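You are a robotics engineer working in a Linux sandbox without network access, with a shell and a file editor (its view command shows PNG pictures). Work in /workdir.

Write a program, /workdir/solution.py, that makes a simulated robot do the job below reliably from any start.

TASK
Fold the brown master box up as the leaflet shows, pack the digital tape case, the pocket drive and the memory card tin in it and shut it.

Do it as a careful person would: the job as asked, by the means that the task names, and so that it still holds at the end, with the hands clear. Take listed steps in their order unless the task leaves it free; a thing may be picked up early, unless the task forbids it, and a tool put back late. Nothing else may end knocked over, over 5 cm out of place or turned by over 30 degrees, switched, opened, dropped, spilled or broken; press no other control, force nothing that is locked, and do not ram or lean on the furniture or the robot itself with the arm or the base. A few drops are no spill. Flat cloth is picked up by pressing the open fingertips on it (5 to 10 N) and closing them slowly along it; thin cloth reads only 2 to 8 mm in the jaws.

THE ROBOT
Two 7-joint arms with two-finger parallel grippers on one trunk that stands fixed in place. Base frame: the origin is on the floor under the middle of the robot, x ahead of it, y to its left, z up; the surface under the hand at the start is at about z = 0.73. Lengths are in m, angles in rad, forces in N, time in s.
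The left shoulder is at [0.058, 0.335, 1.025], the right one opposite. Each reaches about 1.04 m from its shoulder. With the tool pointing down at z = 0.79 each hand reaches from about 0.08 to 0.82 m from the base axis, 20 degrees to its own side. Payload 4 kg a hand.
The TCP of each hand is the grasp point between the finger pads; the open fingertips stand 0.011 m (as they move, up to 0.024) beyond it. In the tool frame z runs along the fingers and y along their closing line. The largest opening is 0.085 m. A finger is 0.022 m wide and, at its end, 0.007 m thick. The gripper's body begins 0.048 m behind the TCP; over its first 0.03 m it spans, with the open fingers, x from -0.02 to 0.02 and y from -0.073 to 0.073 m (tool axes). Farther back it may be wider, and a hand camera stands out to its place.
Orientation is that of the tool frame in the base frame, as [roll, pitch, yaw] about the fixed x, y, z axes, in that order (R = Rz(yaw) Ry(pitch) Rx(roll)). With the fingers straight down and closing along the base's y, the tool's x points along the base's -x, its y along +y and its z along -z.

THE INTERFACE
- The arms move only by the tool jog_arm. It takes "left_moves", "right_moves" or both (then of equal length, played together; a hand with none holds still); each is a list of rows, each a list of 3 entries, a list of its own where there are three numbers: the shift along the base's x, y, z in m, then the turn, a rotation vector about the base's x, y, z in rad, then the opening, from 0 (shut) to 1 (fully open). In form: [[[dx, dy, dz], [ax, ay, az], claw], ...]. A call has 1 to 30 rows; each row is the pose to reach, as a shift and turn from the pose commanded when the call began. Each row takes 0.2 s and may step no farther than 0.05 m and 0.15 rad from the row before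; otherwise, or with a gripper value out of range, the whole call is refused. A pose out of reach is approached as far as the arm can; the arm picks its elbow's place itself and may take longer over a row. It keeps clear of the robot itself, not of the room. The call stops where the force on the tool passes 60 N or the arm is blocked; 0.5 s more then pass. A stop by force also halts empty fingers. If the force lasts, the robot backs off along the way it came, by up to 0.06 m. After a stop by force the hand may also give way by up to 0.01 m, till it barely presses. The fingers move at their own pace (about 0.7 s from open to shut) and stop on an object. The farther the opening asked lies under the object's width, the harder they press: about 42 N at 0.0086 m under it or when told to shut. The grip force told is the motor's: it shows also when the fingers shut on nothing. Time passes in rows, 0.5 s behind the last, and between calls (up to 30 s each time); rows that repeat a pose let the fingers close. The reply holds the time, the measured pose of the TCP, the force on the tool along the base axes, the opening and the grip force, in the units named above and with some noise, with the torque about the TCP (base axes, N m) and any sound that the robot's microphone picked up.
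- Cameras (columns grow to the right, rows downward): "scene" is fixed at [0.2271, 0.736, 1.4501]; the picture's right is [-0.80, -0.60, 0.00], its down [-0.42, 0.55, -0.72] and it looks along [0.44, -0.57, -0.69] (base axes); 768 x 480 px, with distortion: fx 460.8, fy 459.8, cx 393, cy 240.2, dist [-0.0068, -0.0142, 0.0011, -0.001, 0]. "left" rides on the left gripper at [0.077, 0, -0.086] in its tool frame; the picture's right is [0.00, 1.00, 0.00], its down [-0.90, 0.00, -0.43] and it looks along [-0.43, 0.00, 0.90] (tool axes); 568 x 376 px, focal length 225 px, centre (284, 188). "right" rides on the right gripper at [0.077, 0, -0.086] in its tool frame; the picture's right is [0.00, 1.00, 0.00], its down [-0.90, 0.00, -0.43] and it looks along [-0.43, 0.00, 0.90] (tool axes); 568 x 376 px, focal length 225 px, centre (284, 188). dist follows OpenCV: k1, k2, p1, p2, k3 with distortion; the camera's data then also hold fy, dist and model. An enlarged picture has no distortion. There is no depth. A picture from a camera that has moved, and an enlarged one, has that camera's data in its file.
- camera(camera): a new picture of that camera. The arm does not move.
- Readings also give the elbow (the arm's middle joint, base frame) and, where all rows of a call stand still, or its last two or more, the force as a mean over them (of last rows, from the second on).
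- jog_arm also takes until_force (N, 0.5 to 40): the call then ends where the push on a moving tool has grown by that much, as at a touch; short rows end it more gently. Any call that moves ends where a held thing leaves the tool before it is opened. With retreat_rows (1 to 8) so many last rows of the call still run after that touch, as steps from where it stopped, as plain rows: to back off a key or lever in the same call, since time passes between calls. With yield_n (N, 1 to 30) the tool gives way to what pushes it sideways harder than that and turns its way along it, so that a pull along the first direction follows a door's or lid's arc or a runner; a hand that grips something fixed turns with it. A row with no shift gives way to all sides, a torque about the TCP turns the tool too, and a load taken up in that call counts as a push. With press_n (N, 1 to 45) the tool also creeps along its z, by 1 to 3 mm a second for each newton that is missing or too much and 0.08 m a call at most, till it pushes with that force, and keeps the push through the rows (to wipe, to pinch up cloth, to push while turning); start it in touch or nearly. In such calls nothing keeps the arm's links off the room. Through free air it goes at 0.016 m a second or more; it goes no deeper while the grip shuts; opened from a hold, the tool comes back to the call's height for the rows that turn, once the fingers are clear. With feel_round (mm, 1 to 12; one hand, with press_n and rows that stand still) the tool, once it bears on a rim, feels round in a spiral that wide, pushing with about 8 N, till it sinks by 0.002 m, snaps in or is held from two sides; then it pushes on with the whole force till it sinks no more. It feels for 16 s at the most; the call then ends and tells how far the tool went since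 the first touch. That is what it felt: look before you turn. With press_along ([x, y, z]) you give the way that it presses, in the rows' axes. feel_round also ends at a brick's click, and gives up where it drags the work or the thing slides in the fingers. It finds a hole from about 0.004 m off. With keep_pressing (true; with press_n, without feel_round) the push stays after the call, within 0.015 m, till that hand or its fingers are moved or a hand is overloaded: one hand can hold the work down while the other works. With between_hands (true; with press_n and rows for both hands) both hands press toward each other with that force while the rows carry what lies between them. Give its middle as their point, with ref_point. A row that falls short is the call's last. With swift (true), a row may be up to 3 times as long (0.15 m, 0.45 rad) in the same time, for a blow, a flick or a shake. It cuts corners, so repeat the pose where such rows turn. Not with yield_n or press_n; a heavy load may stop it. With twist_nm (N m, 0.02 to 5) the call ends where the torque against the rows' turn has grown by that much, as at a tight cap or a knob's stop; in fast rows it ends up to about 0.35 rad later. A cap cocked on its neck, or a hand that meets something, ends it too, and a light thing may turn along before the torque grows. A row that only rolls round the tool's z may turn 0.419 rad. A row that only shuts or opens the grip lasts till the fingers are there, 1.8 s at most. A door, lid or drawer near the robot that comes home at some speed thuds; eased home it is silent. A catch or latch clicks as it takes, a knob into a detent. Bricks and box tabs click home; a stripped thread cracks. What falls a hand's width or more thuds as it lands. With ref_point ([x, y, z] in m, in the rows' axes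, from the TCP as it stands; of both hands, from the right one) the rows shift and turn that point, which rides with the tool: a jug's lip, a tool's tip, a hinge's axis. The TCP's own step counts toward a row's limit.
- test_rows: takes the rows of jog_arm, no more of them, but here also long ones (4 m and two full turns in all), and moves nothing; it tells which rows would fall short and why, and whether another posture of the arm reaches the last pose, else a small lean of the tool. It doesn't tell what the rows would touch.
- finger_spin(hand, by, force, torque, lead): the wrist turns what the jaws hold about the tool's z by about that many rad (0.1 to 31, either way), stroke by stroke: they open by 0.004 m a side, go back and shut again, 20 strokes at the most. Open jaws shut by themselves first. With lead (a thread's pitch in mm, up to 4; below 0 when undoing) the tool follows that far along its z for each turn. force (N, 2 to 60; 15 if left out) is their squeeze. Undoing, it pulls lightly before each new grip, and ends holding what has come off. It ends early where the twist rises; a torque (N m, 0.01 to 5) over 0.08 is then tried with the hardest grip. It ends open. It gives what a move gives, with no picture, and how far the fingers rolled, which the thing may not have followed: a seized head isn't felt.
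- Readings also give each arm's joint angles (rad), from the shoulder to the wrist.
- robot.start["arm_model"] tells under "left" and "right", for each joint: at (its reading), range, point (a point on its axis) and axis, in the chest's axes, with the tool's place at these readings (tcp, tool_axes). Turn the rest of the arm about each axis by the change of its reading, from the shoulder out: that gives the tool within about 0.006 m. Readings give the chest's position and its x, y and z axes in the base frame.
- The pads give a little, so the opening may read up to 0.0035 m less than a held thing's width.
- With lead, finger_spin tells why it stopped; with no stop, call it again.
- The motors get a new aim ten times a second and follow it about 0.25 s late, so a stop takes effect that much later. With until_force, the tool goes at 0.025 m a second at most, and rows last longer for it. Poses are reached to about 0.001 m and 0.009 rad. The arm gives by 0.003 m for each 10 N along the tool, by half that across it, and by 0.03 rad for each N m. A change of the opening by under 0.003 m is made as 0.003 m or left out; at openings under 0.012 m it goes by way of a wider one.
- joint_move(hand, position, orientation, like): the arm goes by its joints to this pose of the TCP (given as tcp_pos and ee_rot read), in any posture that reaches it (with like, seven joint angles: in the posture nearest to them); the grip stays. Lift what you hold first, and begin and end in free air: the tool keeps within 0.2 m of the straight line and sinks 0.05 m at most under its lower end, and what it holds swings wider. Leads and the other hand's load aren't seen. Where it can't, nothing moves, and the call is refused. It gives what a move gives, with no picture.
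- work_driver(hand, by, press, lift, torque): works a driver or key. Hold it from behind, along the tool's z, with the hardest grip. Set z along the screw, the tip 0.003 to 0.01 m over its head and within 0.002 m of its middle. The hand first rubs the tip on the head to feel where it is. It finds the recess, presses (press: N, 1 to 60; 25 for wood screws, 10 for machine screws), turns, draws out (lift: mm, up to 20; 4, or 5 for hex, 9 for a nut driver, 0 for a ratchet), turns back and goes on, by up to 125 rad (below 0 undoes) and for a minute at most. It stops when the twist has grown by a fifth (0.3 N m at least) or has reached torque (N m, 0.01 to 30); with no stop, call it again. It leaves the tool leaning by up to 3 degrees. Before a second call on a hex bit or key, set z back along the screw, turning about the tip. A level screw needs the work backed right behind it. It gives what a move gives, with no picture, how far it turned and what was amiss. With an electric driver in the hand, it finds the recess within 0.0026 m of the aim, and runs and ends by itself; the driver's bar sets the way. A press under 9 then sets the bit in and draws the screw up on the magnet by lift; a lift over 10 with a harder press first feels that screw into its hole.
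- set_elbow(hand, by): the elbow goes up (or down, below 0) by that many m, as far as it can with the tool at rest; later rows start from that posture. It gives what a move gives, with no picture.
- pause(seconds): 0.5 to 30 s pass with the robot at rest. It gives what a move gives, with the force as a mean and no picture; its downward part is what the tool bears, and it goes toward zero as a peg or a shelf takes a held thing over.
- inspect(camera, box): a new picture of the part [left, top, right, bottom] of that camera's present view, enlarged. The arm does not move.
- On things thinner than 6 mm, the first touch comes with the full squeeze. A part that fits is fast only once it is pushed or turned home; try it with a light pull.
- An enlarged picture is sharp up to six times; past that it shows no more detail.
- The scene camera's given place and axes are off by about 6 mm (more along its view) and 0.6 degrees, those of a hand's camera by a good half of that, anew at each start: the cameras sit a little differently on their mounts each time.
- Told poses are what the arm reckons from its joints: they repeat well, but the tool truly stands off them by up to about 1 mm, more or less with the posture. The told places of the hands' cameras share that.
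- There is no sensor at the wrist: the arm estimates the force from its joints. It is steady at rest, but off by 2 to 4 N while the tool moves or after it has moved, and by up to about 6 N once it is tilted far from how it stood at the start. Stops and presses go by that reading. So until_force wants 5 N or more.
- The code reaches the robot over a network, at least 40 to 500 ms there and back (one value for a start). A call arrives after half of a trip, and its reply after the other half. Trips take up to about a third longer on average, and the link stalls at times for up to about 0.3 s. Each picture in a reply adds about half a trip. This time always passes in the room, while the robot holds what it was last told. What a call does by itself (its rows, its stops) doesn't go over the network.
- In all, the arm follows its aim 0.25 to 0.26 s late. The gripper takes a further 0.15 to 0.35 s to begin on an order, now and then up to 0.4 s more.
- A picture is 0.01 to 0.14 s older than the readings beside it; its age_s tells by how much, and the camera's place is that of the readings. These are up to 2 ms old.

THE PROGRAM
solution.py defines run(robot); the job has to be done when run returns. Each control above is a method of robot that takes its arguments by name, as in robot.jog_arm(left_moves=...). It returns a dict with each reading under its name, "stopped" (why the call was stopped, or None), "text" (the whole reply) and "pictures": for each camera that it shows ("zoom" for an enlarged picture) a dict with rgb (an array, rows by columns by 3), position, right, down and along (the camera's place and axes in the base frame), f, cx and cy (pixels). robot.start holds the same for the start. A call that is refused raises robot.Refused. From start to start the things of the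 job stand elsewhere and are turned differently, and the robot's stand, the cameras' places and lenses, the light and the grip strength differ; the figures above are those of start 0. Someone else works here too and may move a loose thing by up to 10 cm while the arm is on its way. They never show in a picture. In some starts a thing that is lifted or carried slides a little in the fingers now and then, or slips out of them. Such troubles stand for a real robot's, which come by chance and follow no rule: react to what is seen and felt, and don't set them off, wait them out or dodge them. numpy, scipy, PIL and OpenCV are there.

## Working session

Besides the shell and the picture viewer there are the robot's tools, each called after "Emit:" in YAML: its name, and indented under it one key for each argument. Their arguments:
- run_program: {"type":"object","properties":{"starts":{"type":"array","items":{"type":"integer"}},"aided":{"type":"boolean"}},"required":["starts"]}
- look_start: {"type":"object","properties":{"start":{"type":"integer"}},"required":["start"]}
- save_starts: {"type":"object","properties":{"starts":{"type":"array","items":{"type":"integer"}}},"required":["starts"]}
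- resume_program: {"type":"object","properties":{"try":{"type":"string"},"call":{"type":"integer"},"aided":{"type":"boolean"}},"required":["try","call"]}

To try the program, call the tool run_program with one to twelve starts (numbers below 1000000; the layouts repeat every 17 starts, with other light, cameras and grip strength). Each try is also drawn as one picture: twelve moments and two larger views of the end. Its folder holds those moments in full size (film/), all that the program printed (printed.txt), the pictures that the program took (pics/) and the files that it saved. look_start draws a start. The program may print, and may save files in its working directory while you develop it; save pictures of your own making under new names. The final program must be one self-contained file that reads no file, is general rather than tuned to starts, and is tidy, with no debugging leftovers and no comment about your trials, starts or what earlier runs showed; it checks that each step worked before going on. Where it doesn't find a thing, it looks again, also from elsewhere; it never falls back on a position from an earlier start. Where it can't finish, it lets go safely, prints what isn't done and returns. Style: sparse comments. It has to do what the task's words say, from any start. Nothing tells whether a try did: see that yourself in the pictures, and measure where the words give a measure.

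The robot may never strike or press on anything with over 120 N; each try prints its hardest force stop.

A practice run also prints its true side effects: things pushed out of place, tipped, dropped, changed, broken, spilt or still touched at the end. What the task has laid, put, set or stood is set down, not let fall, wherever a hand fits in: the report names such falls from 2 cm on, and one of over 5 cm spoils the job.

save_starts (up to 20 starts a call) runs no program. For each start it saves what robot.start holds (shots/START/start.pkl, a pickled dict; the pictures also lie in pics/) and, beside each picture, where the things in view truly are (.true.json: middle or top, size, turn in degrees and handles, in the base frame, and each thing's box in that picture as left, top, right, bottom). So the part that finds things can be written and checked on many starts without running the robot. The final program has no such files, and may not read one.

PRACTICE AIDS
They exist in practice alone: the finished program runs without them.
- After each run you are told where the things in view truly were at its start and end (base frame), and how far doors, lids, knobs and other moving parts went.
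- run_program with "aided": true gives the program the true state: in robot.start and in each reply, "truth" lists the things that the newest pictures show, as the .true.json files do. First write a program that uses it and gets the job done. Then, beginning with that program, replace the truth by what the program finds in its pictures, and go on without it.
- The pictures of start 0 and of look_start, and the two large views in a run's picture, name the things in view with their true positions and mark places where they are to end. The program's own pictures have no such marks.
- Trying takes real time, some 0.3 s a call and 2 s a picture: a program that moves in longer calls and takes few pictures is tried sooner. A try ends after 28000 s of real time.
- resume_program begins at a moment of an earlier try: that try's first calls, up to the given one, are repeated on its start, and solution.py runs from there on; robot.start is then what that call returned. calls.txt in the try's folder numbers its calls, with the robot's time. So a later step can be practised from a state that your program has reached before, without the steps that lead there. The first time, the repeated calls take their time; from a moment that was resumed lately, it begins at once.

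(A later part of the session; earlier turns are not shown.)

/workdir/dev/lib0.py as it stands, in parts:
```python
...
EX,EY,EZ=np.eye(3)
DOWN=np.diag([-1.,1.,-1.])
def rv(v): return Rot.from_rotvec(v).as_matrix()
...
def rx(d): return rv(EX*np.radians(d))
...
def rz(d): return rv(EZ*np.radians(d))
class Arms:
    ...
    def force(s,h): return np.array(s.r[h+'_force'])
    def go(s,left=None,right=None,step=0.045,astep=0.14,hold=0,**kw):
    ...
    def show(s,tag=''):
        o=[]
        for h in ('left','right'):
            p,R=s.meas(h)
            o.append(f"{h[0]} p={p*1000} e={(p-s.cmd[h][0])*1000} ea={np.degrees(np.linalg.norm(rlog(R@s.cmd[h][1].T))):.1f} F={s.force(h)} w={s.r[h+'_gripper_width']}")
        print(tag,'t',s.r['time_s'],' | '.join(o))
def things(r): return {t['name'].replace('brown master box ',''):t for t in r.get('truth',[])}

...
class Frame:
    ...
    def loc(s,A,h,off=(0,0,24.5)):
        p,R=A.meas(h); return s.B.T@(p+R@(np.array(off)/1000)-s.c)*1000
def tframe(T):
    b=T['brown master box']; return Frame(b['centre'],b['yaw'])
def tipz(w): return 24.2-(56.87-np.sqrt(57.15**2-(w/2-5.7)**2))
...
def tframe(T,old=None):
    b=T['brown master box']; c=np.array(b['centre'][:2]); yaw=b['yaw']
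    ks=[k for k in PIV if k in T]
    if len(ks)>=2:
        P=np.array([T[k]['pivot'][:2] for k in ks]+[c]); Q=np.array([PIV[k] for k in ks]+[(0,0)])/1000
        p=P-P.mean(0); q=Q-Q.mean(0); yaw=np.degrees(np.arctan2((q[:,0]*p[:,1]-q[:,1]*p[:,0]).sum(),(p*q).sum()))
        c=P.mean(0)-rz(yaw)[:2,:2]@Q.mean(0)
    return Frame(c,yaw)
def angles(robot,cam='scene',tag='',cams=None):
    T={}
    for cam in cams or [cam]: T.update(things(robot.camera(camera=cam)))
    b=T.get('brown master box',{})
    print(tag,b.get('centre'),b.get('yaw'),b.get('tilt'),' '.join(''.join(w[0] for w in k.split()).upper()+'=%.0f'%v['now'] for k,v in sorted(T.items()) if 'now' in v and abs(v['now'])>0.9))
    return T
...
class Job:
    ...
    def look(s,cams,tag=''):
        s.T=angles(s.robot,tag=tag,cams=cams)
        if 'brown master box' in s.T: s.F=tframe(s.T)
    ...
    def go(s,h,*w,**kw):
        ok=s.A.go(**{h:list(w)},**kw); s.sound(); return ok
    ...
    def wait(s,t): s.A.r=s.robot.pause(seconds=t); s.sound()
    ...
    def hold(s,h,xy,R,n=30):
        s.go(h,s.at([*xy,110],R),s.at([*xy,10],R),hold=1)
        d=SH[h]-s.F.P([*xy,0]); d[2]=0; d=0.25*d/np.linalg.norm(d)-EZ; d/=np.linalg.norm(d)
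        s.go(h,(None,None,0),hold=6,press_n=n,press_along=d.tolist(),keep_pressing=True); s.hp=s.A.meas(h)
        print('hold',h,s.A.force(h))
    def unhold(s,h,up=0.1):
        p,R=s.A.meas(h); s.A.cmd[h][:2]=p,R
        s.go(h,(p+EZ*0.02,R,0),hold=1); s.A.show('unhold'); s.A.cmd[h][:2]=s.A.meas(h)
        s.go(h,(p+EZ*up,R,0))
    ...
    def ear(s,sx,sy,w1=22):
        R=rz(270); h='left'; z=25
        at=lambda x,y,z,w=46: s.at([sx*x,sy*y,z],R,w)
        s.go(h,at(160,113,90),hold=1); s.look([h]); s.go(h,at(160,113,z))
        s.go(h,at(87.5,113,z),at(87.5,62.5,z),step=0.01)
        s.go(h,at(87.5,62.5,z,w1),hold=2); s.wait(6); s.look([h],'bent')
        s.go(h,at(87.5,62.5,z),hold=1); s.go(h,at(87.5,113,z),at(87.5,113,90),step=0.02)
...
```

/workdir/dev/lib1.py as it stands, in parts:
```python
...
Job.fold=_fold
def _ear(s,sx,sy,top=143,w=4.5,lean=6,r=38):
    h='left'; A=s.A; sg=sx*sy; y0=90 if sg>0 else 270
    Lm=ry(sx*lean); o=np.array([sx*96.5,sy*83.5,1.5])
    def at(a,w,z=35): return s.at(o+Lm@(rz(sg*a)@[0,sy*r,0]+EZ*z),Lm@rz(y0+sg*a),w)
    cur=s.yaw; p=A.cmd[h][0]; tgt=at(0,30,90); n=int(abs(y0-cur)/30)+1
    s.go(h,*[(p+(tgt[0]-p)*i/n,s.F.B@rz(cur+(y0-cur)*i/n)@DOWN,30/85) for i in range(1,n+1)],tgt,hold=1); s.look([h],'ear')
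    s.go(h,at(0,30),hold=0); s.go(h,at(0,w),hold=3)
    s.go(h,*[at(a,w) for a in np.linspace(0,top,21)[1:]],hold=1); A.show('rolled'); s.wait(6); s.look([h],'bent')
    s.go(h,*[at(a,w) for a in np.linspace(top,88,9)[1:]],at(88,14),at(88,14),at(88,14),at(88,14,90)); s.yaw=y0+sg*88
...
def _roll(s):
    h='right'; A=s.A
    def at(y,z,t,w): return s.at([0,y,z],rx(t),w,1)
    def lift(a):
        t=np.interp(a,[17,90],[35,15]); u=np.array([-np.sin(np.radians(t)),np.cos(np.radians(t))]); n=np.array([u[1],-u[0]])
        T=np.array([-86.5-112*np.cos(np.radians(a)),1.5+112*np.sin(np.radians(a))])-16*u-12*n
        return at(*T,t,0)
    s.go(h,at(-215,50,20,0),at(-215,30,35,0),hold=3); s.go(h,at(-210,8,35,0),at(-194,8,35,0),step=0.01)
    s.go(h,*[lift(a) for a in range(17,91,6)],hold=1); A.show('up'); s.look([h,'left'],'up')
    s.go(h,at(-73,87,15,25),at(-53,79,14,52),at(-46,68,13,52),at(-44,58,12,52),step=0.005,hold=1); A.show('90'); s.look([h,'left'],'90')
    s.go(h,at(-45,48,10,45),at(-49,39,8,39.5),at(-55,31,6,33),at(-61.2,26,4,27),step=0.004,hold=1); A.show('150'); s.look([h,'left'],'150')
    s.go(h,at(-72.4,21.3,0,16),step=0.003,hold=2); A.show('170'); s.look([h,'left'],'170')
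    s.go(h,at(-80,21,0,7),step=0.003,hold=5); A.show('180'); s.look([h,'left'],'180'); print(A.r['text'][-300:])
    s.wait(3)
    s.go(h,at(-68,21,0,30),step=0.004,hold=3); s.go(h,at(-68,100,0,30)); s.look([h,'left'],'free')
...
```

Emit:
resume_program:
  try: "021_start1"
  call: 22
  aided: true

```text
start 1: the program ran to its end; ended at 68 s after 26 calls; force stops 0; side effects: masterbox is still touched; picture: runs/025_start1/film.png
truly, at the start (base frame, m): brown master box middle [0.62, 0.192, 0.731], turned 1.0 degrees; digital tape case middle [0.686, -0.133, 0.747], turned -92.0 degrees; brown master box inside top [0.62, 0.193, 0.733], turned 1.0 degrees; pocket drive middle [0.598, -0.129, 0.747], turned -92.0 degrees; memory card tin middle [0.51, -0.125, 0.747], turned -92.0 degrees; brown master box left side middle [0.497, 0.189, 0.731], turned to 0.0 degrees (shut 90.0, open 0.0); brown master box left back ear middle [0.495, 0.302, 0.731], turned to 0.0 degrees (shut 90.0, open 0.0); brown master box left front ear middle [0.499, 0.077, 0.731], turned to -0.0 degrees (shut 90.0, open 0.0); brown master box back wall middle [0.618, 0.305, 0.731], turned to -0.0 degrees (shut 90.0, open 0.0); brown master box front wall middle [0.622, 0.078, 0.731], turned to -0.0 degrees (shut 90.0, open 0.0); masters board middle [0.598, -0.129, 0.734], turned -92.0 degrees; brown master box wall top middle [0.623, 0.049, 0.731], turned to -0.0 degrees (shut 90.0, open 0.0); brown master box left lid wing middle [0.504, 0.414, 0.731], turned to 0.0 degrees (shut 90.0, open 0.0); brown master box inner wall middle [0.623, 0.019, 0.731], turned to -0.0 degrees (shut 90.0, open 0.0); brown master box right side middle [0.743, 0.194, 0.731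], turned to 0.0 degrees (shut 90.0, open 0.0); brown master box lid middle [0.616, 0.413, 0.731], turned to 0.0 degrees (shut 90.0, open 0.0)
truly, at the end (base frame, m): brown master box middle [0.518, 0.194, 0.731], turned 0.0 degrees; digital tape case middle [0.686, -0.133, 0.747], turned -92.0 degrees; brown master box inside top [0.518, 0.195, 0.733], turned 0.0 degrees; pocket drive middle [0.598, -0.129, 0.747], turned -92.0 degrees; memory card tin middle [0.51, -0.125, 0.747], turned -92.0 degrees; brown master box right side middle [0.641, 0.194, 0.734], turned to 6.1 degrees (shut 90.0, open 0.0); brown master box front wall middle [0.518, 0.08, 0.732], turned to 0.0 degrees (shut 90.0, open 0.0); brown master box wall top middle [0.519, 0.05, 0.732], turned to -0.0 degrees (shut 90.0, open 0.0); brown master box right back ear middle [0.641, 0.306, 0.734], turned to 0.0 degrees (shut 90.0, open 0.0); brown master box left front ear middle [0.415, 0.081, 0.757], turned to 0.0 degrees (shut 90.0, open 0.0); brown master box left side middle [0.415, 0.193, 0.757], turned to 75.6 degrees (shut 90.0, open 0.0); brown master box inner wall middle [0.519, 0.021, 0.732], turned to -0.0 degrees (shut 90.0, open 0.0); brown master box right front ear middle [0.641, 0.081, 0.734], turned to 0.0 degrees (shut 90.0, open 0.0); brown master box back wall middle [0.518, 0.307, 0.731], turned to 0.0 degrees (shut 90.0, open 0.0); brown master box left back ear middle [0.415, 0.306, 0.757], turned to 0.0 degrees (shut 90.0, open 0.0); brown master box right lid wing middle [0.631, 0.419, 0.732], turned to 0.0 degrees (shut 90.0, open 0.0)
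truly, parts that move: brown master box left side turns from 90 (shut) to 0 (open) degrees: 0 at the start, 0 to 129.4 on the way, 75.6 at the end; brown master box left back ear turns from 90 (shut) to 0 (open) degrees: 0 at the start, 0 to 0 on the way, 0 at the end; brown master box left front ear turns from 90 (shut) to 0 (open) degrees: -0 at the start, -0 to -0 on the way, 0 at the end; brown master box back wall turns from 90 (shut) to 0 (open) degrees: -0 at the start, -0 to -0 on the way, 0 at the end; brown master box front wall turns from 90 (shut) to 0 (open) degrees: -0 at the start, -0 to -0 on the way, 0 at the end; brown master box wall top turns from 90 (shut) to 0 (open) degrees: -0 at the start, -0 to -0 on the way, -0 at the end; brown master box left lid wing turns from 90 (shut) to 0 (open) degrees: 0 at the start, 0 to 0 on the way, 0 at the end; brown master box inner wall turns from 90 (shut) to 0 (open) degrees: -0 at the start, -0 to -0 on the way, -0 at the end
start [0.52, 0.193, 0.731] 0.0 0 LS=76
hook [0.52, 0.193, 0.731] 0.0 0 LS=76
0.2609366966437321
0 tip r 49.8 ang 0.7 Fr 12.6 Ft 1.4 0.0657 1.9 [0.519, 0.193, 0.731]
4 tip r 49.5 ang 3.9 Fr 14.1 Ft -0.6 0.0657 4.9 [0.519, 0.193, 0.731]
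8 tip r 49.1 ang 7.2 Fr 13.0 Ft -1.8 0.0657 8.1 [0.519, 0.194, 0.731]
12 tip r 49.1 ang 10.5 Fr 11.6 Ft -2.9 0.0657 11.0 [0.519, 0.194, 0.731]
16 tip r 49.0 ang 14.6 Fr 13.2 Ft -4.7 0.0657 14.5 [0.519, 0.194, 0.731]
20 tip r 48.6 ang 17.7 Fr 12.0 Ft -4.9 0.0657 17.4 [0.518, 0.194, 0.731]
24 tip r 48.9 ang 21.1 Fr 11.7 Ft -5.5 0.0657 20.4 [0.518, 0.194, 0.731]
28 tip r 48.6 ang 24.6 Fr 11.7 Ft -4.6 0.0657 23.5 [0.518, 0.194, 0.731]
32 tip r 40.3 ang 28.8 Fr 1.6 Ft 1.1 0.064 6.1 [0.518, 0.194, 0.731]
```

```bash
cd /workdir
cat >> dev/lib1.py <<'E'
def _hook(s,h,o,e,L,yaw,w=64,tilt=10,k=11,a1=48,da=6):
    o=np.array([*o,0.]); e=np.array([*e,0.]); A=s.A; t=np.radians(tilt)
    R=rv(np.cross(EZ,e)*t)@rz(yaw); fin=np.sign((R@DOWN@EY)@e); O=(0,fin*w/2,tipz(w))
    at=lambda r,z: s.at(o+e*r+EZ*z,R,w,fin)
    cs=lambda a:(np.cos(np.radians(a)),np.sin(np.radians(a)))
    s.go(h,at(L+10,70),hold=1); s.look([h],'hook')
    s.go(h,at(L+8,8),hold=1)
    s.go(h,at(L+8,-6),until_force=5); z0=s.F.loc(A,h,O)[2]
    s.go(h,at(L+3,z0),at(L-k,z0),step=0.005); f=A.force(h)
    s.go(h,*[at((L-k)*cs(a)[0],z0+(L-k)*cs(a)[1]) for a in list(np.arange(da,a1+.1,da))+[a1,a1]],at(L*cs(a1)[0]+8,L*cs(a1)[1]-4),at(L+10,25)); print('hook z0 %.1f'%z0,f); s.look([h],'rest')
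Job.hook=_hook
E
python3 - <<'E'
import re
s=open('/workdir/dev/lib1.py').read()
s=s.replace("s.go(h,at(-215,50,20,0),at(-215,30,35,0),hold=3); s.go(h,at(-210,8,35,0),at(-194,8,35,0),step=0.01)\n    s.go(h,*[lift(a) for a in range(17,91,6)],hold=1)",
"s.go(h,at(-215,50,20,0),at(-215,30,35,0),hold=3); s.go(h,at(-212,5,35,0),at(-197,5,35,0),step=0.01)\n    s.go(h,*[lift(a) for a in range(15,91,5)],hold=1)")
s=s.replace("T=np.array([-86.5-112*np.cos(np.radians(a)),1.5+112*np.sin(np.radians(a))])-16*u-12*n","T=np.array([-86.5-109*np.cos(np.radians(a)),1.5+109*np.sin(np.radians(a))])-16*u-11*n")
open('/workdir/dev/lib1.py','w').write(s)
E
cat > dev/e11.py <<'E'
def run(robot):
    J=Job(robot); A=J.A; s=J
    J.hold('left',(-15,-125),rx(-30)@rz(180),25)
    J.hook('right',(53,-144),(0,-1),57.5,0,w=50,tilt=12)
    J.go('right',J.at([30,-230,70],rx(20),0))
    J.unhold('left'); J.look(['left'])
    J.hold('left',(0,55),rx(-30)@rz(180),25); J.look(['right']); J.wait(0.5)
    J.roll()
    J.unhold('left')
    J.look(['left','right','scene'],'end'); J.wait(0.5)
E
cat dev/lib0.py dev/lib1.py dev/e11.py > solution.py
```

```text
(no output)
```

Emit:
resume_program:
  try: "022_start1"
  call: 82
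  aided: true

```text
start 1: the program ran to its end; ended at 247 s after 48 calls; force stops 0; side effects: none; picture: runs/026_start1/film.png
truly, at the start (base frame, m): brown master box middle [0.62, 0.192, 0.731], turned 1.0 degrees; digital tape case middle [0.686, -0.133, 0.747], turned -92.0 degrees; brown master box inside top [0.62, 0.193, 0.733], turned 1.0 degrees; pocket drive middle [0.598, -0.129, 0.747], turned -92.0 degrees; memory card tin middle [0.51, -0.125, 0.747], turned -92.0 degrees; brown master box left side middle [0.497, 0.189, 0.731], turned to 0.0 degrees (shut 90.0, open 0.0); brown master box left back ear middle [0.495, 0.302, 0.731], turned to 0.0 degrees (shut 90.0, open 0.0); brown master box left front ear middle [0.499, 0.077, 0.731], turned to -0.0 degrees (shut 90.0, open 0.0); brown master box back wall middle [0.618, 0.305, 0.731], turned to -0.0 degrees (shut 90.0, open 0.0); brown master box front wall middle [0.622, 0.078, 0.731], turned to -0.0 degrees (shut 90.0, open 0.0); masters board middle [0.598, -0.129, 0.734], turned -92.0 degrees; brown master box wall top middle [0.623, 0.049, 0.731], turned to -0.0 degrees (shut 90.0, open 0.0); brown master box left lid wing middle [0.504, 0.414, 0.731], turned to 0.0 degrees (shut 90.0, open 0.0); brown master box inner wall middle [0.623, 0.019, 0.731], turned to -0.0 degrees (shut 90.0, open 0.0); brown master box right side middle [0.743, 0.194, 0.731], turned to 0.0 degrees (shut 90.0, open 0.0); brown master box lid middle [0.616, 0.413, 0.731], turned to 0.0 degrees (shut 90.0, open 0.0)
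truly, at the end (base frame, m): brown master box middle [0.509, 0.193, 0.732], turned 1.0 degrees; digital tape case middle [0.686, -0.133, 0.747], turned -92.0 degrees; brown master box inside top [0.509, 0.194, 0.733], turned 1.0 degrees; pocket drive middle [0.598, -0.129, 0.747], turned -92.0 degrees; memory card tin middle [0.51, -0.125, 0.747], turned -92.0 degrees; brown master box right front ear middle [0.586, 0.108, 0.765], turned to 84.3 degrees (shut 90.0, open 0.0); brown master box left front ear middle [0.436, 0.105, 0.764], turned to 83.5 degrees (shut 90.0, open 0.0); brown master box right back ear middle [0.583, 0.281, 0.765], turned to 82.0 degrees (shut 90.0, open 0.0); brown master box left back ear middle [0.433, 0.278, 0.764], turned to 83.9 degrees (shut 90.0, open 0.0); brown master box front wall middle [0.511, 0.079, 0.732], turned to 0.0 degrees (shut 90.0, open 0.0); brown master box back wall middle [0.507, 0.306, 0.732], turned to -0.0 degrees (shut 90.0, open 0.0); brown master box wall top middle [0.512, 0.049, 0.732], turned to 3.9 degrees (shut 90.0, open 0.0); brown master box inner wall middle [0.512, 0.02, 0.733], turned to -0.9 degrees (shut 90.0, open 0.0); brown master box right side middle [0.613, 0.194, 0.757], turned to 74.4 degrees (shut 90.0, open 0.0); brown master box left side middle [0.406, 0.191, 0.757], turned to 76.0 degrees (shut 90.0, open 0.0); brown master box lid middle [0.506, 0.414, 0.731], turned to 0.0 degrees (shut 90.0, open 0.0)
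truly, parts that move: brown master box left side turns from 90 (shut) to 0 (open) degrees: 0 at the start, 0 to 76.1 on the way, 76 at the end; brown master box left back ear turns from 90 (shut) to 0 (open) degrees: 0 at the start, 0 to 84 on the way, 83.9 at the end; brown master box left front ear turns from 90 (shut) to 0 (open) degrees: -0 at the start, -0 to 83.5 on the way, 83.5 at the end; brown master box back wall turns from 90 (shut) to 0 (open) degrees: -0 at the start, -0.1 to -0 on the way, -0 at the end; brown master box front wall turns from 90 (shut) to 0 (open) degrees: -0 at the start, -0 to -0 on the way, 0 at the end; brown master box wall top turns from 90 (shut) to 0 (open) degrees: -0 at the start, -0.1 to 4.3 on the way, 3.9 at the end; brown master box left lid wing turns from 90 (shut) to 0 (open) degrees: 0 at the start, 0 to 0 on the way, 0 at the end; brown master box inner wall turns from 90 (shut) to 0 (open) degrees: -0 at the start, -0.9 to 0.1 on the way, -0.9 at the end
start [0.514, 0.189, 0.732] 0.0 0 LBE=84 LFE=84 LS=76 RBE=82 RFE=84 RS=74
hold left [ 0.6 -0.4 25.9]
hook [0.514, 0.189, 0.732] 0.0 0 LBE=84 LFE=84 LS=76 RBE=82 RFE=84 RS=74
hook z0 0.8 [ 0.  -9.5  1.9]
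rest [0.512, 0.192, 0.732] 1.0 0 LBE=84 LFE=84 LS=76 RBE=82 RFE=84 RS=74 WT=4
 [0.511, 0.192, 0.732] 1.0 0 LBE=84 LFE=84 LS=76 RBE=82 RFE=84 RS=74 WT=4
hold left [ 2.2  1.9 25.2]
 [0.511, 0.192, 0.731] 1.0 0 LBE=84 LS=76 RBE=82 RFE=84 RS=74 WT=4
up t 222.1 l p=[508.3 259.8 754.1] e=[-1.2  0.3 -4.9] ea=0.7 F=[ 2.3  0.3 25. ] w=0.0 | r p=[512.   93.1 845.8] e=[-0.2 -0.1  0.2] ea=0.1 F=[ 0.  -0.6  0. ] w=0.0
up [0.511, 0.192, 0.731] 1.0 0 LBE=84 LFE=84 LS=76 RBE=82 RFE=84 RS=74 WT=4
90 t 226.1 l p=[508.3 259.8 754.1] e=[-1.2  0.3 -4.9] ea=0.7 F=[ 2.2  0.5 25.1] w=0.0 | r p=[511.9 118.3 802.5] e=[ 0.1 -0.4 -0.4] ea=0.2 F=[1.6 0.2 0.5] w=0.0524
90 [0.51, 0.192, 0.731] 1.0 0 LBE=84 LFE=84 LS=76 RBE=82 RFE=84 RS=74 WT=4
150 t 229.3 l p=[508.3 259.8 754.1] e=[-1.2  0.3 -4.9] ea=0.7 F=[ 2.2  0.5 25.1] w=0.0 | r p=[511.5 116.3 779.1] e=[-0.1  0.2  0.2] ea=0.2 F=[0.3 0.2 0.1] w=0.0272
150 [0.51, 0.192, 0.731] 1.0 0 LBE=84 LFE=84 LS=76 RBE=82 RFE=84 RS=74 WT=4
170 t 231.4 l p=[508.3 259.8 754.1] e=[-1.2  0.3 -4.9] ea=0.7 F=[ 2.3  0.4 25.1] w=0.0 | r p=[511.6 111.6 775.8] e=[-0.1 -0.4  0.1] ea=0.3 F=[-0.7 -1.6 -0.5] w=0.0164
170 [0.51, 0.192, 0.731] 1.0 0 LBE=84 LFE=84 LS=76 RBE=82 RFE=84 RS=74 WT=4
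180 t 234.2 l p=[508.3 259.8 754.1] e=[-1.2  0.3 -4.9] ea=0.7 F=[ 2.2  0.5 25.1] w=0.0 | r p=[511.7 109.1 775.1] e=[-0.1  0.2 -0.3] ea=0.3 F=[-1.1 -1.4  0.5] w=0.0068
180 [0.51, 0.192, 0.731] 1.0 0 LBE=84 LFE=84 LS=76 RBE=82 RFE=84 RS=74 WT=4
: 0.1
right_joint angles: [0.504, 1.121, -0.648, 1.063, 0.637, 1.14, 2.039]
right_elbow: [0.3928, -0.1531, 1.2119]
right joints allow a turn about the tool's z of: [5.934, -1.222]
chest position: [-0.0004, -0.0002, 1.0248]
chest axes: [[1.0, 0.0, 0.0004], [0.0, 1.0, 0.0002], [-0.0004, -0.0002, 1.0]]
free [0.51, 0.192, 0.731] 1.0 0 LBE=84 LFE=84 LS=76 RBE=82 RFE=84 RS=74 WT=4
end [0.509, 0.193, 0.732] 1.0 0 LBE=84 LFE=84 LS=76 RBE=82 RFE=84 RS=74 WT=4
```

```bash
cd /workdir && cat >> dev/lib1.py <<'E'
def _fold(s,h,o,e,L,top,yaw,w=60,tilt=12,k1=16,k=10,hold=6,over=False,name=None):
    o=np.array([*o,0.]); e=np.array([*e,0.]); A=s.A; t=np.radians(tilt)
    R=rv(np.cross(EZ,e)*t)@rz(yaw); fin=np.sign((R@DOWN@EY)@e); O=(0,fin*w/2,tipz(w))
    at=lambda r,z: s.at(o+e*r+EZ*z,R,w,fin)
    cs=lambda a:(np.cos(np.radians(a)),np.sin(np.radians(a)))
    s.go(h,at(L+10,70),hold=1); s.look([h],'fold')
    s.go(h,at(L+8,8),hold=1)
    s.go(h,at(L+8,-6),until_force=5); z0=s.F.loc(A,h,O)[2]
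    def arc(a,k):
        c,n=cs(a); f=np.interp(a,[45,90],[0,1])
        return at((L-k)*c+1.5*n*f,z0*(1-f)+f*(1.5-1.5*c)+(L-k)*n)
    if z0>-3:
        s.go(h,at(L+3,z0),at(L-k1,z0-0.5),step=0.005); f=A.force(h)
        s.go(h,*[arc(a,k1) for a in list(range(4,37,4))+[36]],at(L+2,26),at(L+8,15),at(L+8,z0+2),at(L+8,z0+0.2),step=0.02); print('hook z0 %.1f'%z0,f); s.look([h],'rest')
    s.go(h,at(L+3,z0),at(L-k,z0),step=0.005)
    s.go(h,*[arc(a,k) for a in list(range(5,top,6))+[top]],hold=1)
    print('end',A.force(h)); s.wait(hold); s.look([h],'bent')
    if top>100: s.go(h,*[arc(a,k) for a in range(top-10,90,-10)],at(22,L-6),at(22,L+25))
    else: s.go(h,at(L,L*0.6),at(L+12,L*0.5),at(L+12,70),step=0.02)
Job.fold=_fold
E
cat > dev/e11.py <<'E'
def run(robot):
    J=Job(robot); A=J.A; s=J
    J.hold('left',(-15,-125),rx(-30)@rz(180),38,lean=(0,-0.2))
    J.fold('right',(53,-144),(0,-1),57.5,65,0,w=50,hold=1)
    J.go('right',J.at([30,-230,70],rx(20),0))
    J.unhold('left'); J.look(['left'])
    J.hold('left',(0,55),rx(-30)@rz(180),25); J.look(['right']); J.wait(0.5)
    J.roll()
    J.unhold('left')
    J.look(['left','right','scene'],'end'); J.wait(0.5)
E
sed -i "s/; print(A.r\['text'\]\[-300:\])//; s/A.show('up'); /print(A.force(h)); /; s/A.show('90'); /print(A.force(h)); /; s/A.show('150'); /print(A.force(h)); /; s/A.show('170'); /print(A.force(h)); /; s/A.show('180'); /print(A.force(h),A.r['right_gripper_width']); /" dev/lib1.py
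cat dev/lib0.py dev/lib1.py dev/e11.py > solution.py
```

```text
(no output)
```

Emit:
resume_program:
  try: "022_start1"
  call: 82
  aided: true

```text
start 1: the program ran to its end; ended at 259 s after 53 calls; force stops 0; side effects: none; picture: runs/027_start1/film.png
truly, at the start (base frame, m): brown master box middle [0.62, 0.192, 0.731], turned 1.0 degrees; digital tape case middle [0.686, -0.133, 0.747], turned -92.0 degrees; brown master box inside top [0.62, 0.193, 0.733], turned 1.0 degrees; pocket drive middle [0.598, -0.129, 0.747], turned -92.0 degrees; memory card tin middle [0.51, -0.125, 0.747], turned -92.0 degrees; brown master box left side middle [0.497, 0.189, 0.731], turned to 0.0 degrees (shut 90.0, open 0.0); brown master box left back ear middle [0.495, 0.302, 0.731], turned to 0.0 degrees (shut 90.0, open 0.0); brown master box left front ear middle [0.499, 0.077, 0.731], turned to -0.0 degrees (shut 90.0, open 0.0); brown master box back wall middle [0.618, 0.305, 0.731], turned to -0.0 degrees (shut 90.0, open 0.0); brown master box front wall middle [0.622, 0.078, 0.731], turned to -0.0 degrees (shut 90.0, open 0.0); masters board middle [0.598, -0.129, 0.734], turned -92.0 degrees; brown master box wall top middle [0.623, 0.049, 0.731], turned to -0.0 degrees (shut 90.0, open 0.0); brown master box left lid wing middle [0.504, 0.414, 0.731], turned to 0.0 degrees (shut 90.0, open 0.0); brown master box inner wall middle [0.623, 0.019, 0.731], turned to -0.0 degrees (shut 90.0, open 0.0); brown master box right side middle [0.743, 0.194, 0.731], turned to 0.0 degrees (shut 90.0, open 0.0); brown master box lid middle [0.616, 0.413, 0.731], turned to 0.0 degrees (shut 90.0, open 0.0)
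truly, at the end (base frame, m): brown master box middle [0.509, 0.191, 0.732], turned 0.0 degrees; digital tape case middle [0.686, -0.133, 0.747], turned -92.0 degrees; brown master box inside top [0.509, 0.193, 0.733], turned 0.0 degrees; pocket drive middle [0.598, -0.129, 0.747], turned -92.0 degrees; memory card tin middle [0.51, -0.125, 0.747], turned -92.0 degrees; brown master box inner wall middle [0.51, 0.089, 0.795], turned to 72.0 degrees (shut 90.0, open 0.0); brown master box wall top middle [0.51, 0.07, 0.776], turned to 18.4 degrees (shut 90.0, open 0.0); brown master box front wall middle [0.51, 0.088, 0.752], turned to 51.3 degrees (shut 90.0, open 0.0); brown master box right front ear middle [0.585, 0.105, 0.765], turned to 84.4 degrees (shut 90.0, open 0.0); brown master box left front ear middle [0.436, 0.104, 0.764], turned to 83.5 degrees (shut 90.0, open 0.0); brown master box right back ear middle [0.584, 0.279, 0.765], turned to 82.0 degrees (shut 90.0, open 0.0); brown master box left back ear middle [0.434, 0.277, 0.764], turned to 83.9 degrees (shut 90.0, open 0.0); brown master box back wall middle [0.509, 0.304, 0.731], turned to -0.0 degrees (shut 90.0, open 0.0); brown master box right side middle [0.613, 0.192, 0.757], turned to 75.0 degrees (shut 90.0, open 0.0); brown master box left side middle [0.407, 0.19, 0.757], turned to 76.1 degrees (shut 90.0, open 0.0); brown master box lid middle [0.508, 0.412, 0.731], turned to -0.0 degrees (shut 90.0, open 0.0)
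truly, parts that move: brown master box left side turns from 90 (shut) to 0 (open) degrees: 0 at the start, 0 to 86.9 on the way, 76.1 at the end; brown master box left back ear turns from 90 (shut) to 0 (open) degrees: 0 at the start, 0 to 84 on the way, 83.9 at the end; brown master box left front ear turns from 90 (shut) to 0 (open) degrees: -0 at the start, -0 to 97.5 on the way, 83.5 at the end; brown master box back wall turns from 90 (shut) to 0 (open) degrees: -0 at the start, -0.1 to -0 on the way, -0 at the end; brown master box front wall turns from 90 (shut) to 0 (open) degrees: -0 at the start, -0.1 to 92 on the way, 51.3 at the end; brown master box wall top turns from 90 (shut) to 0 (open) degrees: -0 at the start, -0.1 to 37.9 on the way, 18.4 at the end; brown master box left lid wing turns from 90 (shut) to 0 (open) degrees: 0 at the start, 0 to 0 on the way, 0 at the end; brown master box inner wall turns from 90 (shut) to 0 (open) degrees: -0 at the start, -0.4 to 124.5 on the way, 72 at the end
start [0.514, 0.189, 0.732] 0.0 0 LBE=84 LFE=84 LS=76 RBE=82 RFE=84 RS=74
hold left [-0.4  6.8 39.9]
fold [0.514, 0.189, 0.732] 0.0 0 LBE=84 LFE=84 LS=76 RBE=82 RFE=84 RS=74
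hook z0 0.8 [ -1.8 -15.8   3.7]
rest [0.513, 0.19, 0.732] 0.0 0 LBE=84 LFE=84 LS=76 RBE=82 RFE=84 RS=74
end [ -3.1 -10.1  10.1]
bent [0.513, 0.19, 0.732] 0.0 0 IW=48 LBE=84 LFE=84 LS=76 RBE=82 RFE=84 RS=74 WT=14
 [0.511, 0.19, 0.732] 0.0 0 IW=22 LBE=84 LFE=84 LS=76 RBE=82 RFE=84 RS=74 WT=3
hold left [ 2.9 -0.3 25. ]
 [0.511, 0.19, 0.731] 0.0 0 IW=22 LBE=84 LS=76 RBE=82 RFE=84 RS=74 WT=3
[ 0.1 -3.4  2. ]
up [0.511, 0.19, 0.731] 0.0 0 FW=61 IW=47 LBE=84 LFE=84 LS=76 RBE=82 RFE=84 RS=74 WT=15
[-0.2 -0.5 12.5]
90 [0.511, 0.19, 0.731] 0.0 0 FW=92 IW=71 LBE=84 LFE=98 LS=77 RBE=82 RFE=100 RS=76 WT=10
[-6.5 -3.5 39.8]
150 [0.511, 0.19, 0.731] 0.0 0 FW=92 IW=91 LBE=84 LFE=96 LS=79 RBE=82 RFE=98 RS=80 WT=5
[-6.3 -4.5 43.7]
170 [0.511, 0.19, 0.731] 0.0 0 FW=91 IW=111 LBE=84 LFE=91 LS=82 RBE=82 RFE=91 RS=82 WT=7
[-5.4 -4.8 35.3] 0.0192
180 [0.511, 0.19, 0.731] 0.0 0 FW=90 IW=119 LBE=84 LFE=90 LS=84 RBE=82 RFE=90 RS=84 WT=17
free [0.511, 0.19, 0.731] 0.0 0 FW=51 IW=72 LBE=84 LFE=84 LS=76 RBE=82 RFE=84 RS=75 WT=18
end [0.509, 0.191, 0.732] 0.0 0 FW=51 IW=72 LBE=84 LFE=84 LS=76 RBE=82 RFE=84 RS=75 WT=18
```

```bash
cd /workdir
cat > dev/e12.py <<'E'
def run(robot):
    J=Job(robot); A=J.A; s=J
    J.hold('left',(-15,-125),rx(-30)@rz(180),38,lean=(0,-0.2))
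    h='right'; w=50; e=np.array([0,-1,0.])
    cs=lambda a:(np.cos(np.radians(a)),np.sin(np.radians(a)))
    for X,k,tilt,da in [(53,10,12,4),(53,16,12,4),(53,16,12,2),(53,16,6,4),(53,7,12,4),(53,10,6,4),(53,10,20,4),(20,10,12,4),(20,16,12,4),(20,7,6,4)]:
        L=57.5 if X>40 else 54.5
        o=np.array([X,-144,0.]); t=np.radians(tilt)
        R=rv(np.cross(EZ,e)*t); fin=np.sign((R@DOWN@EY)@e); O=(0,fin*w/2,tipz(w))
        at=lambda r,z: s.at(o+e*r+EZ*z,R,w,fin)
        s.go(h,at(L+10,25),hold=1); T=things(robot.camera(camera=h)); s.F=tframe(T); a0=T['wall top']['now']+T['inner wall']['now']
        s.go(h,at(L+8,8),hold=1)
        s.go(h,at(L+8,-6),until_force=5); z0=s.F.loc(A,h,O)[2]
        s.go(h,at(L+3,z0),at(L-k,z0),step=0.005); p0=s.F.loc(A,h,O); f0=A.force(h)
        s.go(h,*[at((L-k)*cs(a)[0],z0+(L-k)*cs(a)[1]) for a in range(da,17,da)])
        p=s.F.loc(A,h,O); f=A.force(h); T=things(robot.camera(camera=h)); a,b=T['wall top']['now'],T['inner wall']['now']
        zc=1.5+6.4*cs(a)[1]+(L-3)*cs(a+b)[1]
        print((X,k,tilt,da),'a0 %.1f z0 %.1f'%(a0,z0),p0[1:],f0[1:],'->',p[1:],f[1:],a,b,'contact above middle %.1f'%(p[2]-zc),A.r['right_gripper_width'])
        s.go(h,at(L+10,14),at(L+10,25),at(L-12,25),at(L-12,-3),step=0.015,hold=3); s.go(h,at(L-12,25))
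E
cat dev/lib0.py dev/lib1.py dev/e12.py > solution.py
```

```text
(no output)
```

Emit:
resume_program:
  try: "022_start1"
  call: 82
  aided: true

```text
start 1: the program ran to its end; ended at 307 s after 95 calls; force stops 0; side effects: masterbox front is still touched; picture: runs/028_start1/film.png
truly, at the start (base frame, m): brown master box middle [0.62, 0.192, 0.731], turned 1.0 degrees; digital tape case middle [0.686, -0.133, 0.747], turned -92.0 degrees; brown master box inside top [0.62, 0.193, 0.733], turned 1.0 degrees; pocket drive middle [0.598, -0.129, 0.747], turned -92.0 degrees; memory card tin middle [0.51, -0.125, 0.747], turned -92.0 degrees; brown master box left side middle [0.497, 0.189, 0.731], turned to 0.0 degrees (shut 90.0, open 0.0); brown master box left back ear middle [0.495, 0.302, 0.731], turned to 0.0 degrees (shut 90.0, open 0.0); brown master box left front ear middle [0.499, 0.077, 0.731], turned to -0.0 degrees (shut 90.0, open 0.0); brown master box back wall middle [0.618, 0.305, 0.731], turned to -0.0 degrees (shut 90.0, open 0.0); brown master box front wall middle [0.622, 0.078, 0.731], turned to -0.0 degrees (shut 90.0, open 0.0); masters board middle [0.598, -0.129, 0.734], turned -92.0 degrees; brown master box wall top middle [0.623, 0.049, 0.731], turned to -0.0 degrees (shut 90.0, open 0.0); brown master box left lid wing middle [0.504, 0.414, 0.731], turned to 0.0 degrees (shut 90.0, open 0.0); brown master box inner wall middle [0.623, 0.019, 0.731], turned to -0.0 degrees (shut 90.0, open 0.0); brown master box right side middle [0.743, 0.194, 0.731], turned to 0.0 degrees (shut 90.0, open 0.0); brown master box lid middle [0.616, 0.413, 0.731], turned to 0.0 degrees (shut 90.0, open 0.0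)
truly, at the end (base frame, m): brown master box middle [0.511, 0.192, 0.732], turned 2.0 degrees; digital tape case middle [0.686, -0.133, 0.747], turned -92.0 degrees; brown master box inside top [0.511, 0.193, 0.733], turned 2.0 degrees; pocket drive middle [0.598, -0.129, 0.747], turned -92.0 degrees; memory card tin middle [0.51, -0.125, 0.747], turned -92.0 degrees; brown master box front wall middle [0.514, 0.078, 0.731], turned to -0.0 degrees (shut 90.0, open 0.0); brown master box wall top middle [0.515, 0.048, 0.731], turned to 0.5 degrees (shut 90.0, open 0.0); brown master box inner wall middle [0.516, 0.019, 0.731], turned to -0.4 degrees (shut 90.0, open 0.0); brown master box left front ear middle [0.439, 0.103, 0.764], turned to 83.4 degrees (shut 90.0, open 0.0); brown master box right front ear middle [0.589, 0.108, 0.765], turned to 84.3 degrees (shut 90.0, open 0.0); brown master box left side middle [0.408, 0.189, 0.757], turned to 76.0 degrees (shut 90.0, open 0.0); brown master box right side middle [0.615, 0.195, 0.757], turned to 74.4 degrees (shut 90.0, open 0.0); masters board middle [0.598, -0.129, 0.734], turned -92.0 degrees; brown master box left back ear middle [0.434, 0.276, 0.764], turned to 83.9 degrees (shut 90.0, open 0.0); brown master box right back ear middle [0.584, 0.281, 0.765], turned to 82.0 degrees (shut 90.0, open 0.0); brown master box back wall middle [0.508, 0.305, 0.732], turned to -0.1 degrees (shut 90.0, open 0.0)
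truly, parts that move: brown master box left side turns from 90 (shut) to 0 (open) degrees: 0 at the start, 0 to 76.1 on the way, 76 at the end; brown master box left back ear turns from 90 (shut) to 0 (open) degrees: 0 at the start, 0 to 84 on the way, 83.9 at the end; brown master box left front ear turns from 90 (shut) to 0 (open) degrees: -0 at the start, -0 to 83.5 on the way, 83.4 at the end; brown master box back wall turns from 90 (shut) to 0 (open) degrees: -0 at the start, -0.1 to -0 on the way, -0.1 at the end; brown master box front wall turns from 90 (shut) to 0 (open) degrees: -0 at the start, -0.1 to -0 on the way, -0 at the end; brown master box wall top turns from 90 (shut) to 0 (open) degrees: -0 at the start, -0.1 to 6.7 on the way, 0.5 at the end; brown master box left lid wing turns from 90 (shut) to 0 (open) degrees: 0 at the start, 0 to 0 on the way, 0 at the end; brown master box inner wall turns from 90 (shut) to 0 (open) degrees: -0 at the start, -0.5 to 6.2 on the way, -0.4 at the end
start [0.514, 0.189, 0.732] 0.0 0 LBE=84 LFE=84 LS=76 RBE=82 RFE=84 RS=74
hold left [-0.4  6.8 39.9]
(53, 10, 12, 4) a0 0.5 z0 0.8 [-199.3    0.7] [-10.8   2.1] -> [-197.6   12.3] [-10.5   0.9] 6.2 6.0 contact above middle -1.4 0.0512
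(53, 16, 12, 4) a0 0.0 z0 0.8 [-197.5    0.6] [-16.2   4.9] -> [-195.7    9.8] [-15.1   2. ] 4.6 4.8 contact above middle -1.1 0.0516
(53, 16, 12, 2) a0 0.0 z0 1.0 [-198.2    0.5] [-16.3   4.8] -> [-196.9    9.7] [-15.8   1.6] 4.6 4.8 contact above middle -1.2 0.0516
(53, 16, 6, 4) a0 0.0 z0 0.5 [-198.3   -0.1] [-17.2   2.5] -> [-196.9    9.7] [-16.2   0.1] 4.8 5.0 contact above middle -1.6 0.052
(53, 7, 12, 4) a0 0.1 z0 0.8 [-199.5    1. ] [-6.9  2.4] -> [-198.    12.9] [-6.9 -1.4] 6.5 6.0 contact above middle -1.1 0.0508
(53, 10, 6, 4) a0 0.0 z0 0.5 [-199.4   -0.1] [-10.8   2.5] -> [-198.1   11.4] [-11.5   0.7] 5.9 5.8 contact above middle -1.8 0.0512
(53, 10, 20, 4) a0 0.1 z0 1.5 [-198.5    1.6] [-10.3   2.9] -> [-197.1   12.3] [-10.4   0.8] 5.7 5.5 contact above middle -0.5 0.0512
(20, 10, 12, 4) a0 0.1 z0 0.8 [-195.9    0.9] [-11.7   2.9] -> [-194.8   10.6] [-11.2  -0.4] 5.5 5.2 contact above middle -1.1 0.0512
(20, 16, 12, 4) a0 0.0 z0 0.8 [-183.3    3.4] [-4.  5.] -> [-181.4   11.2] [-0.6  1.1] 0.5 -0.4 contact above middle 9.5 0.0501
(20, 7, 6, 4) a0 0.1 z0 0.3 [-196.6    0.3] [-7.1  2.7] -> [-195.2   11.9] [-6.5  0.3] 6.7 6.2 contact above middle -1.8 0.0508
```

```bash
cd /workdir
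python3 - <<'E'
s=open('/workdir/dev/lib1.py').read()
s=s.replace("w=60,tilt=12,k1=16,k=10,hold=6","w=68,tilt=6,k1=9,k=9,hold=6")
s=s.replace("s.go(h,*[arc(a,k1) for a in list(range(4,37,4))+[36]],at(L+2,26),at(L+8,15),at(L+8,z0+2),at(L+8,z0+0.2),step=0.02); print('hook z0 %.1f'%z0,f); s.look([h],'rest')",
"s.go(h,*[arc(a,k1) for a in range(4,41,4)]); print('hook z0 %.1f'%z0,f,A.force(h))\n        s.go(h,at(L+2,26),at(L+8,15),at(L+8,z0+2),at(L+8,z0+0.2),step=0.02); s.look([h],'rest')")
s=s.replace("s.go(h,at(L+8,-6),until_force=5); z0=s.F.loc(A,h,O)[2]\n    def arc","s.go(h,at(L+8,-4),until_force=5); z0=s.F.loc(A,h,O)[2]\n    def arc")
s=s.replace("def _ear(s,sx,sy,top=143,w=4.5,lean=6,r=38)","def _ear(s,sx,sy,top=143,w=4.5,lean=3,r=38,a0=-12)")
s=s.replace("tgt=at(0,30,90)","tgt=at(a0,36,90)").replace("s.go(h,at(0,30),hold=0); s.go(h,at(0,w),hold=3)","s.go(h,at(a0,36),hold=0); s.go(h,at(a0,w),hold=3)").replace("np.linspace(0,top,21)[1:]],hold=1); A.show('rolled');","np.linspace(a0,top,22)[1:]],hold=1);")
s=s.replace("s.go(h,at(a0,36),hold=0)","s.go(h,at(a0,36))")
open('/workdir/dev/lib1.py','w').write(s)
s=open('/workdir/dev/lib0.py').read()
s=s.replace("print(tag,b.get('centre'),b.get('yaw'),b.get('tilt'),","print(tag,b.get('centre',[0])[:2],b.get('yaw'),b.get('tilt') or '',")
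open('/workdir/dev/lib0.py','w').write(s)
E
cat > dev/e13.py <<'E'
def run(robot):
    J=Job(robot); A=J.A; s=J; J.yaw=270
    J.fold('left',(96.5,25),(1,0),52.5,151,270)
    J.fold('left',(-96.5,25),(-1,0),52.5,151,270)
    J.unhold('right'); J.look(['left']); J.hold('right',(50,-178),rx(35),12)
    J.ear(1,-1); J.ear(1,1); J.ear(-1,1); J.ear(-1,-1)
    J.unhold('right')
    J.go('left',J.at([0,100,180],rz(180),0)); J.look(['left']); J.wait(0.5)
    J.hold('left',(-15,-125),rx(-30)@rz(180),30,lean=(0,-0.2))
    J.fold('right',(53,-144),(0,-1),57.5,65,0,w=56,hold=1)
    J.go('right',J.at([30,-230,70],rx(20),0))
    J.unhold('left'); J.look(['left'])
    J.hold('left',(0,55),rx(-30)@rz(180),25); J.look(['right']); J.wait(0.5)
    J.roll()
    J.unhold('left')
    J.look(['left','right','scene'],'end'); J.wait(0.5)
E
cat dev/lib0.py dev/lib1.py dev/e13.py > solution.py
```

```text
(no output)
```

Emit:
resume_program:
  try: "021_start1"
  call: 15
  aided: true

```text
start 1: the program ran to its end; ended at 255 s after 118 calls; force stops 0; side effects: none; picture: runs/029_start1/film.png
truly, at the start (base frame, m): brown master box middle [0.62, 0.192, 0.731], turned 1.0 degrees; digital tape case middle [0.686, -0.133, 0.747], turned -92.0 degrees; brown master box inside top [0.62, 0.193, 0.733], turned 1.0 degrees; pocket drive middle [0.598, -0.129, 0.747], turned -92.0 degrees; memory card tin middle [0.51, -0.125, 0.747], turned -92.0 degrees; brown master box left side middle [0.497, 0.189, 0.731], turned to 0.0 degrees (shut 90.0, open 0.0); brown master box left back ear middle [0.495, 0.302, 0.731], turned to 0.0 degrees (shut 90.0, open 0.0); brown master box left front ear middle [0.499, 0.077, 0.731], turned to -0.0 degrees (shut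 90.0, open 0.0); brown master box back wall middle [0.618, 0.305, 0.731], turned to -0.0 degrees (shut 90.0, open 0.0); brown master box front wall middle [0.622, 0.078, 0.731], turned to -0.0 degrees (shut 90.0, open 0.0); masters board middle [0.598, -0.129, 0.734], turned -92.0 degrees; brown master box wall top middle [0.623, 0.049, 0.731], turned to -0.0 degrees (shut 90.0, open 0.0); brown master box left lid wing middle [0.504, 0.414, 0.731], turned to 0.0 degrees (shut 90.0, open 0.0); brown master box inner wall middle [0.623, 0.019, 0.731], turned to -0.0 degrees (shut 90.0, open 0.0); brown master box right side middle [0.743, 0.194, 0.731], turned to 0.0 degrees (shut 90.0, open 0.0); brown master box lid middle [0.616, 0.413, 0.731], turned to 0.0 degrees (shut 90.0, open 0.0)
truly, at the end (base frame, m): brown master box middle [0.514, 0.191, 0.732], turned -1.0 degrees; digital tape case middle [0.686, -0.133, 0.747], turned -92.0 degrees; brown master box inside top [0.514, 0.192, 0.733], turned -1.0 degrees; pocket drive middle [0.598, -0.129, 0.747], turned -92.0 degrees; memory card tin middle [0.51, -0.125, 0.747], turned -92.0 degrees; brown master box inner wall middle [0.512, 0.094, 0.792], turned to 69.5 degrees (shut 90.0, open 0.0); brown master box wall top middle [0.512, 0.071, 0.777], turned to 32.2 degrees (shut 90.0, open 0.0); brown master box front wall middle [0.512, 0.088, 0.752], turned to 51.5 degrees (shut 90.0, open 0.0); brown master box right front ear middle [0.583, 0.103, 0.761], turned to 83.6 degrees (shut 90.0, open 0.0); brown master box left front ear middle [0.442, 0.105, 0.761], turned to 82.5 degrees (shut 90.0, open 0.0); brown master box right back ear middle [0.585, 0.276, 0.761], turned to 84.0 degrees (shut 90.0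, open 0.0); brown master box left back ear middle [0.444, 0.278, 0.761], turned to 84.3 degrees (shut 90.0, open 0.0); brown master box back wall middle [0.515, 0.304, 0.732], turned to 0.0 degrees (shut 90.0, open 0.0); brown master box right side middle [0.613, 0.189, 0.758], turned to 83.0 degrees (shut 90.0, open 0.0); brown master box left side middle [0.414, 0.192, 0.758], turned to 83.8 degrees (shut 90.0, open 0.0); brown master box lid middle [0.516, 0.412, 0.731], turned to -0.0 degrees (shut 90.0, open 0.0)
truly, parts that move: brown master box left side turns from 90 (shut) to 0 (open) degrees: 0 at the start, 0 to 141.9 on the way, 83.8 at the end; brown master box left back ear turns from 90 (shut) to 0 (open) degrees: 0 at the start, -15.1 to 143.2 on the way, 84.3 at the end; brown master box left front ear turns from 90 (shut) to 0 (open) degrees: -0 at the start, -15.1 to 139.9 on the way, 82.5 at the end; brown master box back wall turns from 90 (shut) to 0 (open) degrees: -0 at the start, -0.3 to -0 on the way, 0 at the end; brown master box front wall turns from 90 (shut) to 0 (open) degrees: -0 at the start, -0.1 to 91.4 on the way, 51.5 at the end; brown master box wall top turns from 90 (shut) to 0 (open) degrees: -0 at the start, -0.1 to 60.2 on the way, 32.2 at the end; brown master box left lid wing turns from 90 (shut) to 0 (open) degrees: 0 at the start, 0 to 0 on the way, 0 at the end; brown master box inner wall turns from 90 (shut) to 0 (open) degrees: -0 at the start, -1.1 to 122 on the way, 69.5 at the end
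start [0.518, 0.193] 0.0  
fold [0.518, 0.193] 0.0  
hook z0 0.3 [14.2 -0.3  0.6] [12.8  1.2  2.7]
rest [0.518, 0.193] 0.0  RS=14
end [ 4.7  0.2 10.2]
bent [0.518, 0.194] 0.0  RBE=-12 RFE=-12 RS=141
fold [0.518, 0.194] 0.0  RBE=-1 RFE=-1 RS=83
end [-3.1  1.7 11. ]
bent [0.521, 0.194] 0.0  LBE=-15 LFE=-15 LS=142 RBE=-1 RFE=-1 RS=82
 [0.517, 0.19] -1.0  LBE=-1 LFE=-2 LS=83 RBE=-1 RFE=-1 RS=82
hold right [-0.7  0.2 12.9]
ear [0.517, 0.19] -1.0  LBE=-1 LFE=-2 LS=83 RBE=-1 RFE=-1 RS=82
bent [0.517, 0.19] -1.0  LBE=-1 LFE=-2 LS=83 RBE=-1 RFE=142 RS=86
ear [0.517, 0.19] -1.0  LFE=-2 RBE=-1 RFE=84 RS=83
bent [0.517, 0.19] -1.0  LFE=-2 LS=83 RBE=143 RFE=84 RS=87
ear [0.517, 0.19] -1.0  LBE=-1 LFE=-2 LS=83 RFE=84
bent [0.517, 0.19] -1.0  LBE=143 LFE=-2 LS=87 RBE=84 RFE=84
ear [0.517, 0.19] -1.0  LBE=84 LFE=-2 LS=84 RBE=84 RFE=84 RS=83
bent [0.517, 0.19] -1.0  LBE=84 LFE=140 LS=85 RBE=84 RFE=84 RS=83
 [0.516, 0.189] -1.0  LBE=84 LFE=82 LS=84 RBE=84 RFE=84 RS=83
hold left [ 0.   6.9 31.1]
fold [0.516, 0.189] -1.0  LBE=84 LFE=82 LS=84 RBE=84 RFE=84 RS=83
hook z0 0.5 [-2.  -9.3  3.2] [ -1.8 -11.4   2.3]
rest [0.516, 0.189] -1.0  IW=-1 LBE=84 LFE=82 LS=84 RBE=84 RFE=84 RS=83 WT=2
end [ -5.  -11.7   9.6]
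bent [0.516, 0.189] -1.0  IW=15 LBE=84 LFE=82 LS=84 RBE=84 RFE=84 RS=83 WT=43
 [0.515, 0.19] -1.0  IW=2 LFE=82 LS=84 RBE=84 RFE=84 RS=83 WT=20
hold left [ 2.1 -0.9 25.5]
 [0.515, 0.19] -1.0  IW=2 LBE=84 LS=84 RBE=84 RFE=84 RS=83 WT=20
[-0.4 -1.8  1.7]
up [0.515, 0.19] -1.0  FW=66 IW=11 LBE=84 LFE=85 LS=82 RBE=84 RFE=85 RS=82 WT=40
[ 0.9 -0.2  5.8]
90 [0.515, 0.19] -1.0  FW=91 IW=36 LBE=84 LFE=98 LS=82 RBE=84 RFE=98 RS=82 WT=48
[-3.2 -4.2 20. ]
150 [0.515, 0.19] -1.0  FW=91 IW=100 LBE=84 LFE=92 LS=84 RBE=84 RFE=92 RS=84 WT=31
[-3.1 -1.9 20.6]
170 [0.515, 0.19] -1.0  FW=89 IW=111 LBE=84 LFE=90 LS=85 RBE=84 RFE=90 RS=85 WT=37
[-0.8 -3.  12.6] 0.01
180 [0.515, 0.19] -1.0  FW=90 IW=121 LFE=90 LS=88 RBE=84 RFE=90 RS=88 WT=57
free [0.515, 0.19] -1.0  FW=52 IW=70 LBE=84 LFE=82 LS=84 RBE=84 RFE=84 RS=83 WT=32
end [0.514, 0.191] -1.0  FW=52 IW=70 LBE=84 LFE=82 LS=84 RBE=84 RFE=84 RS=83 WT=32
```

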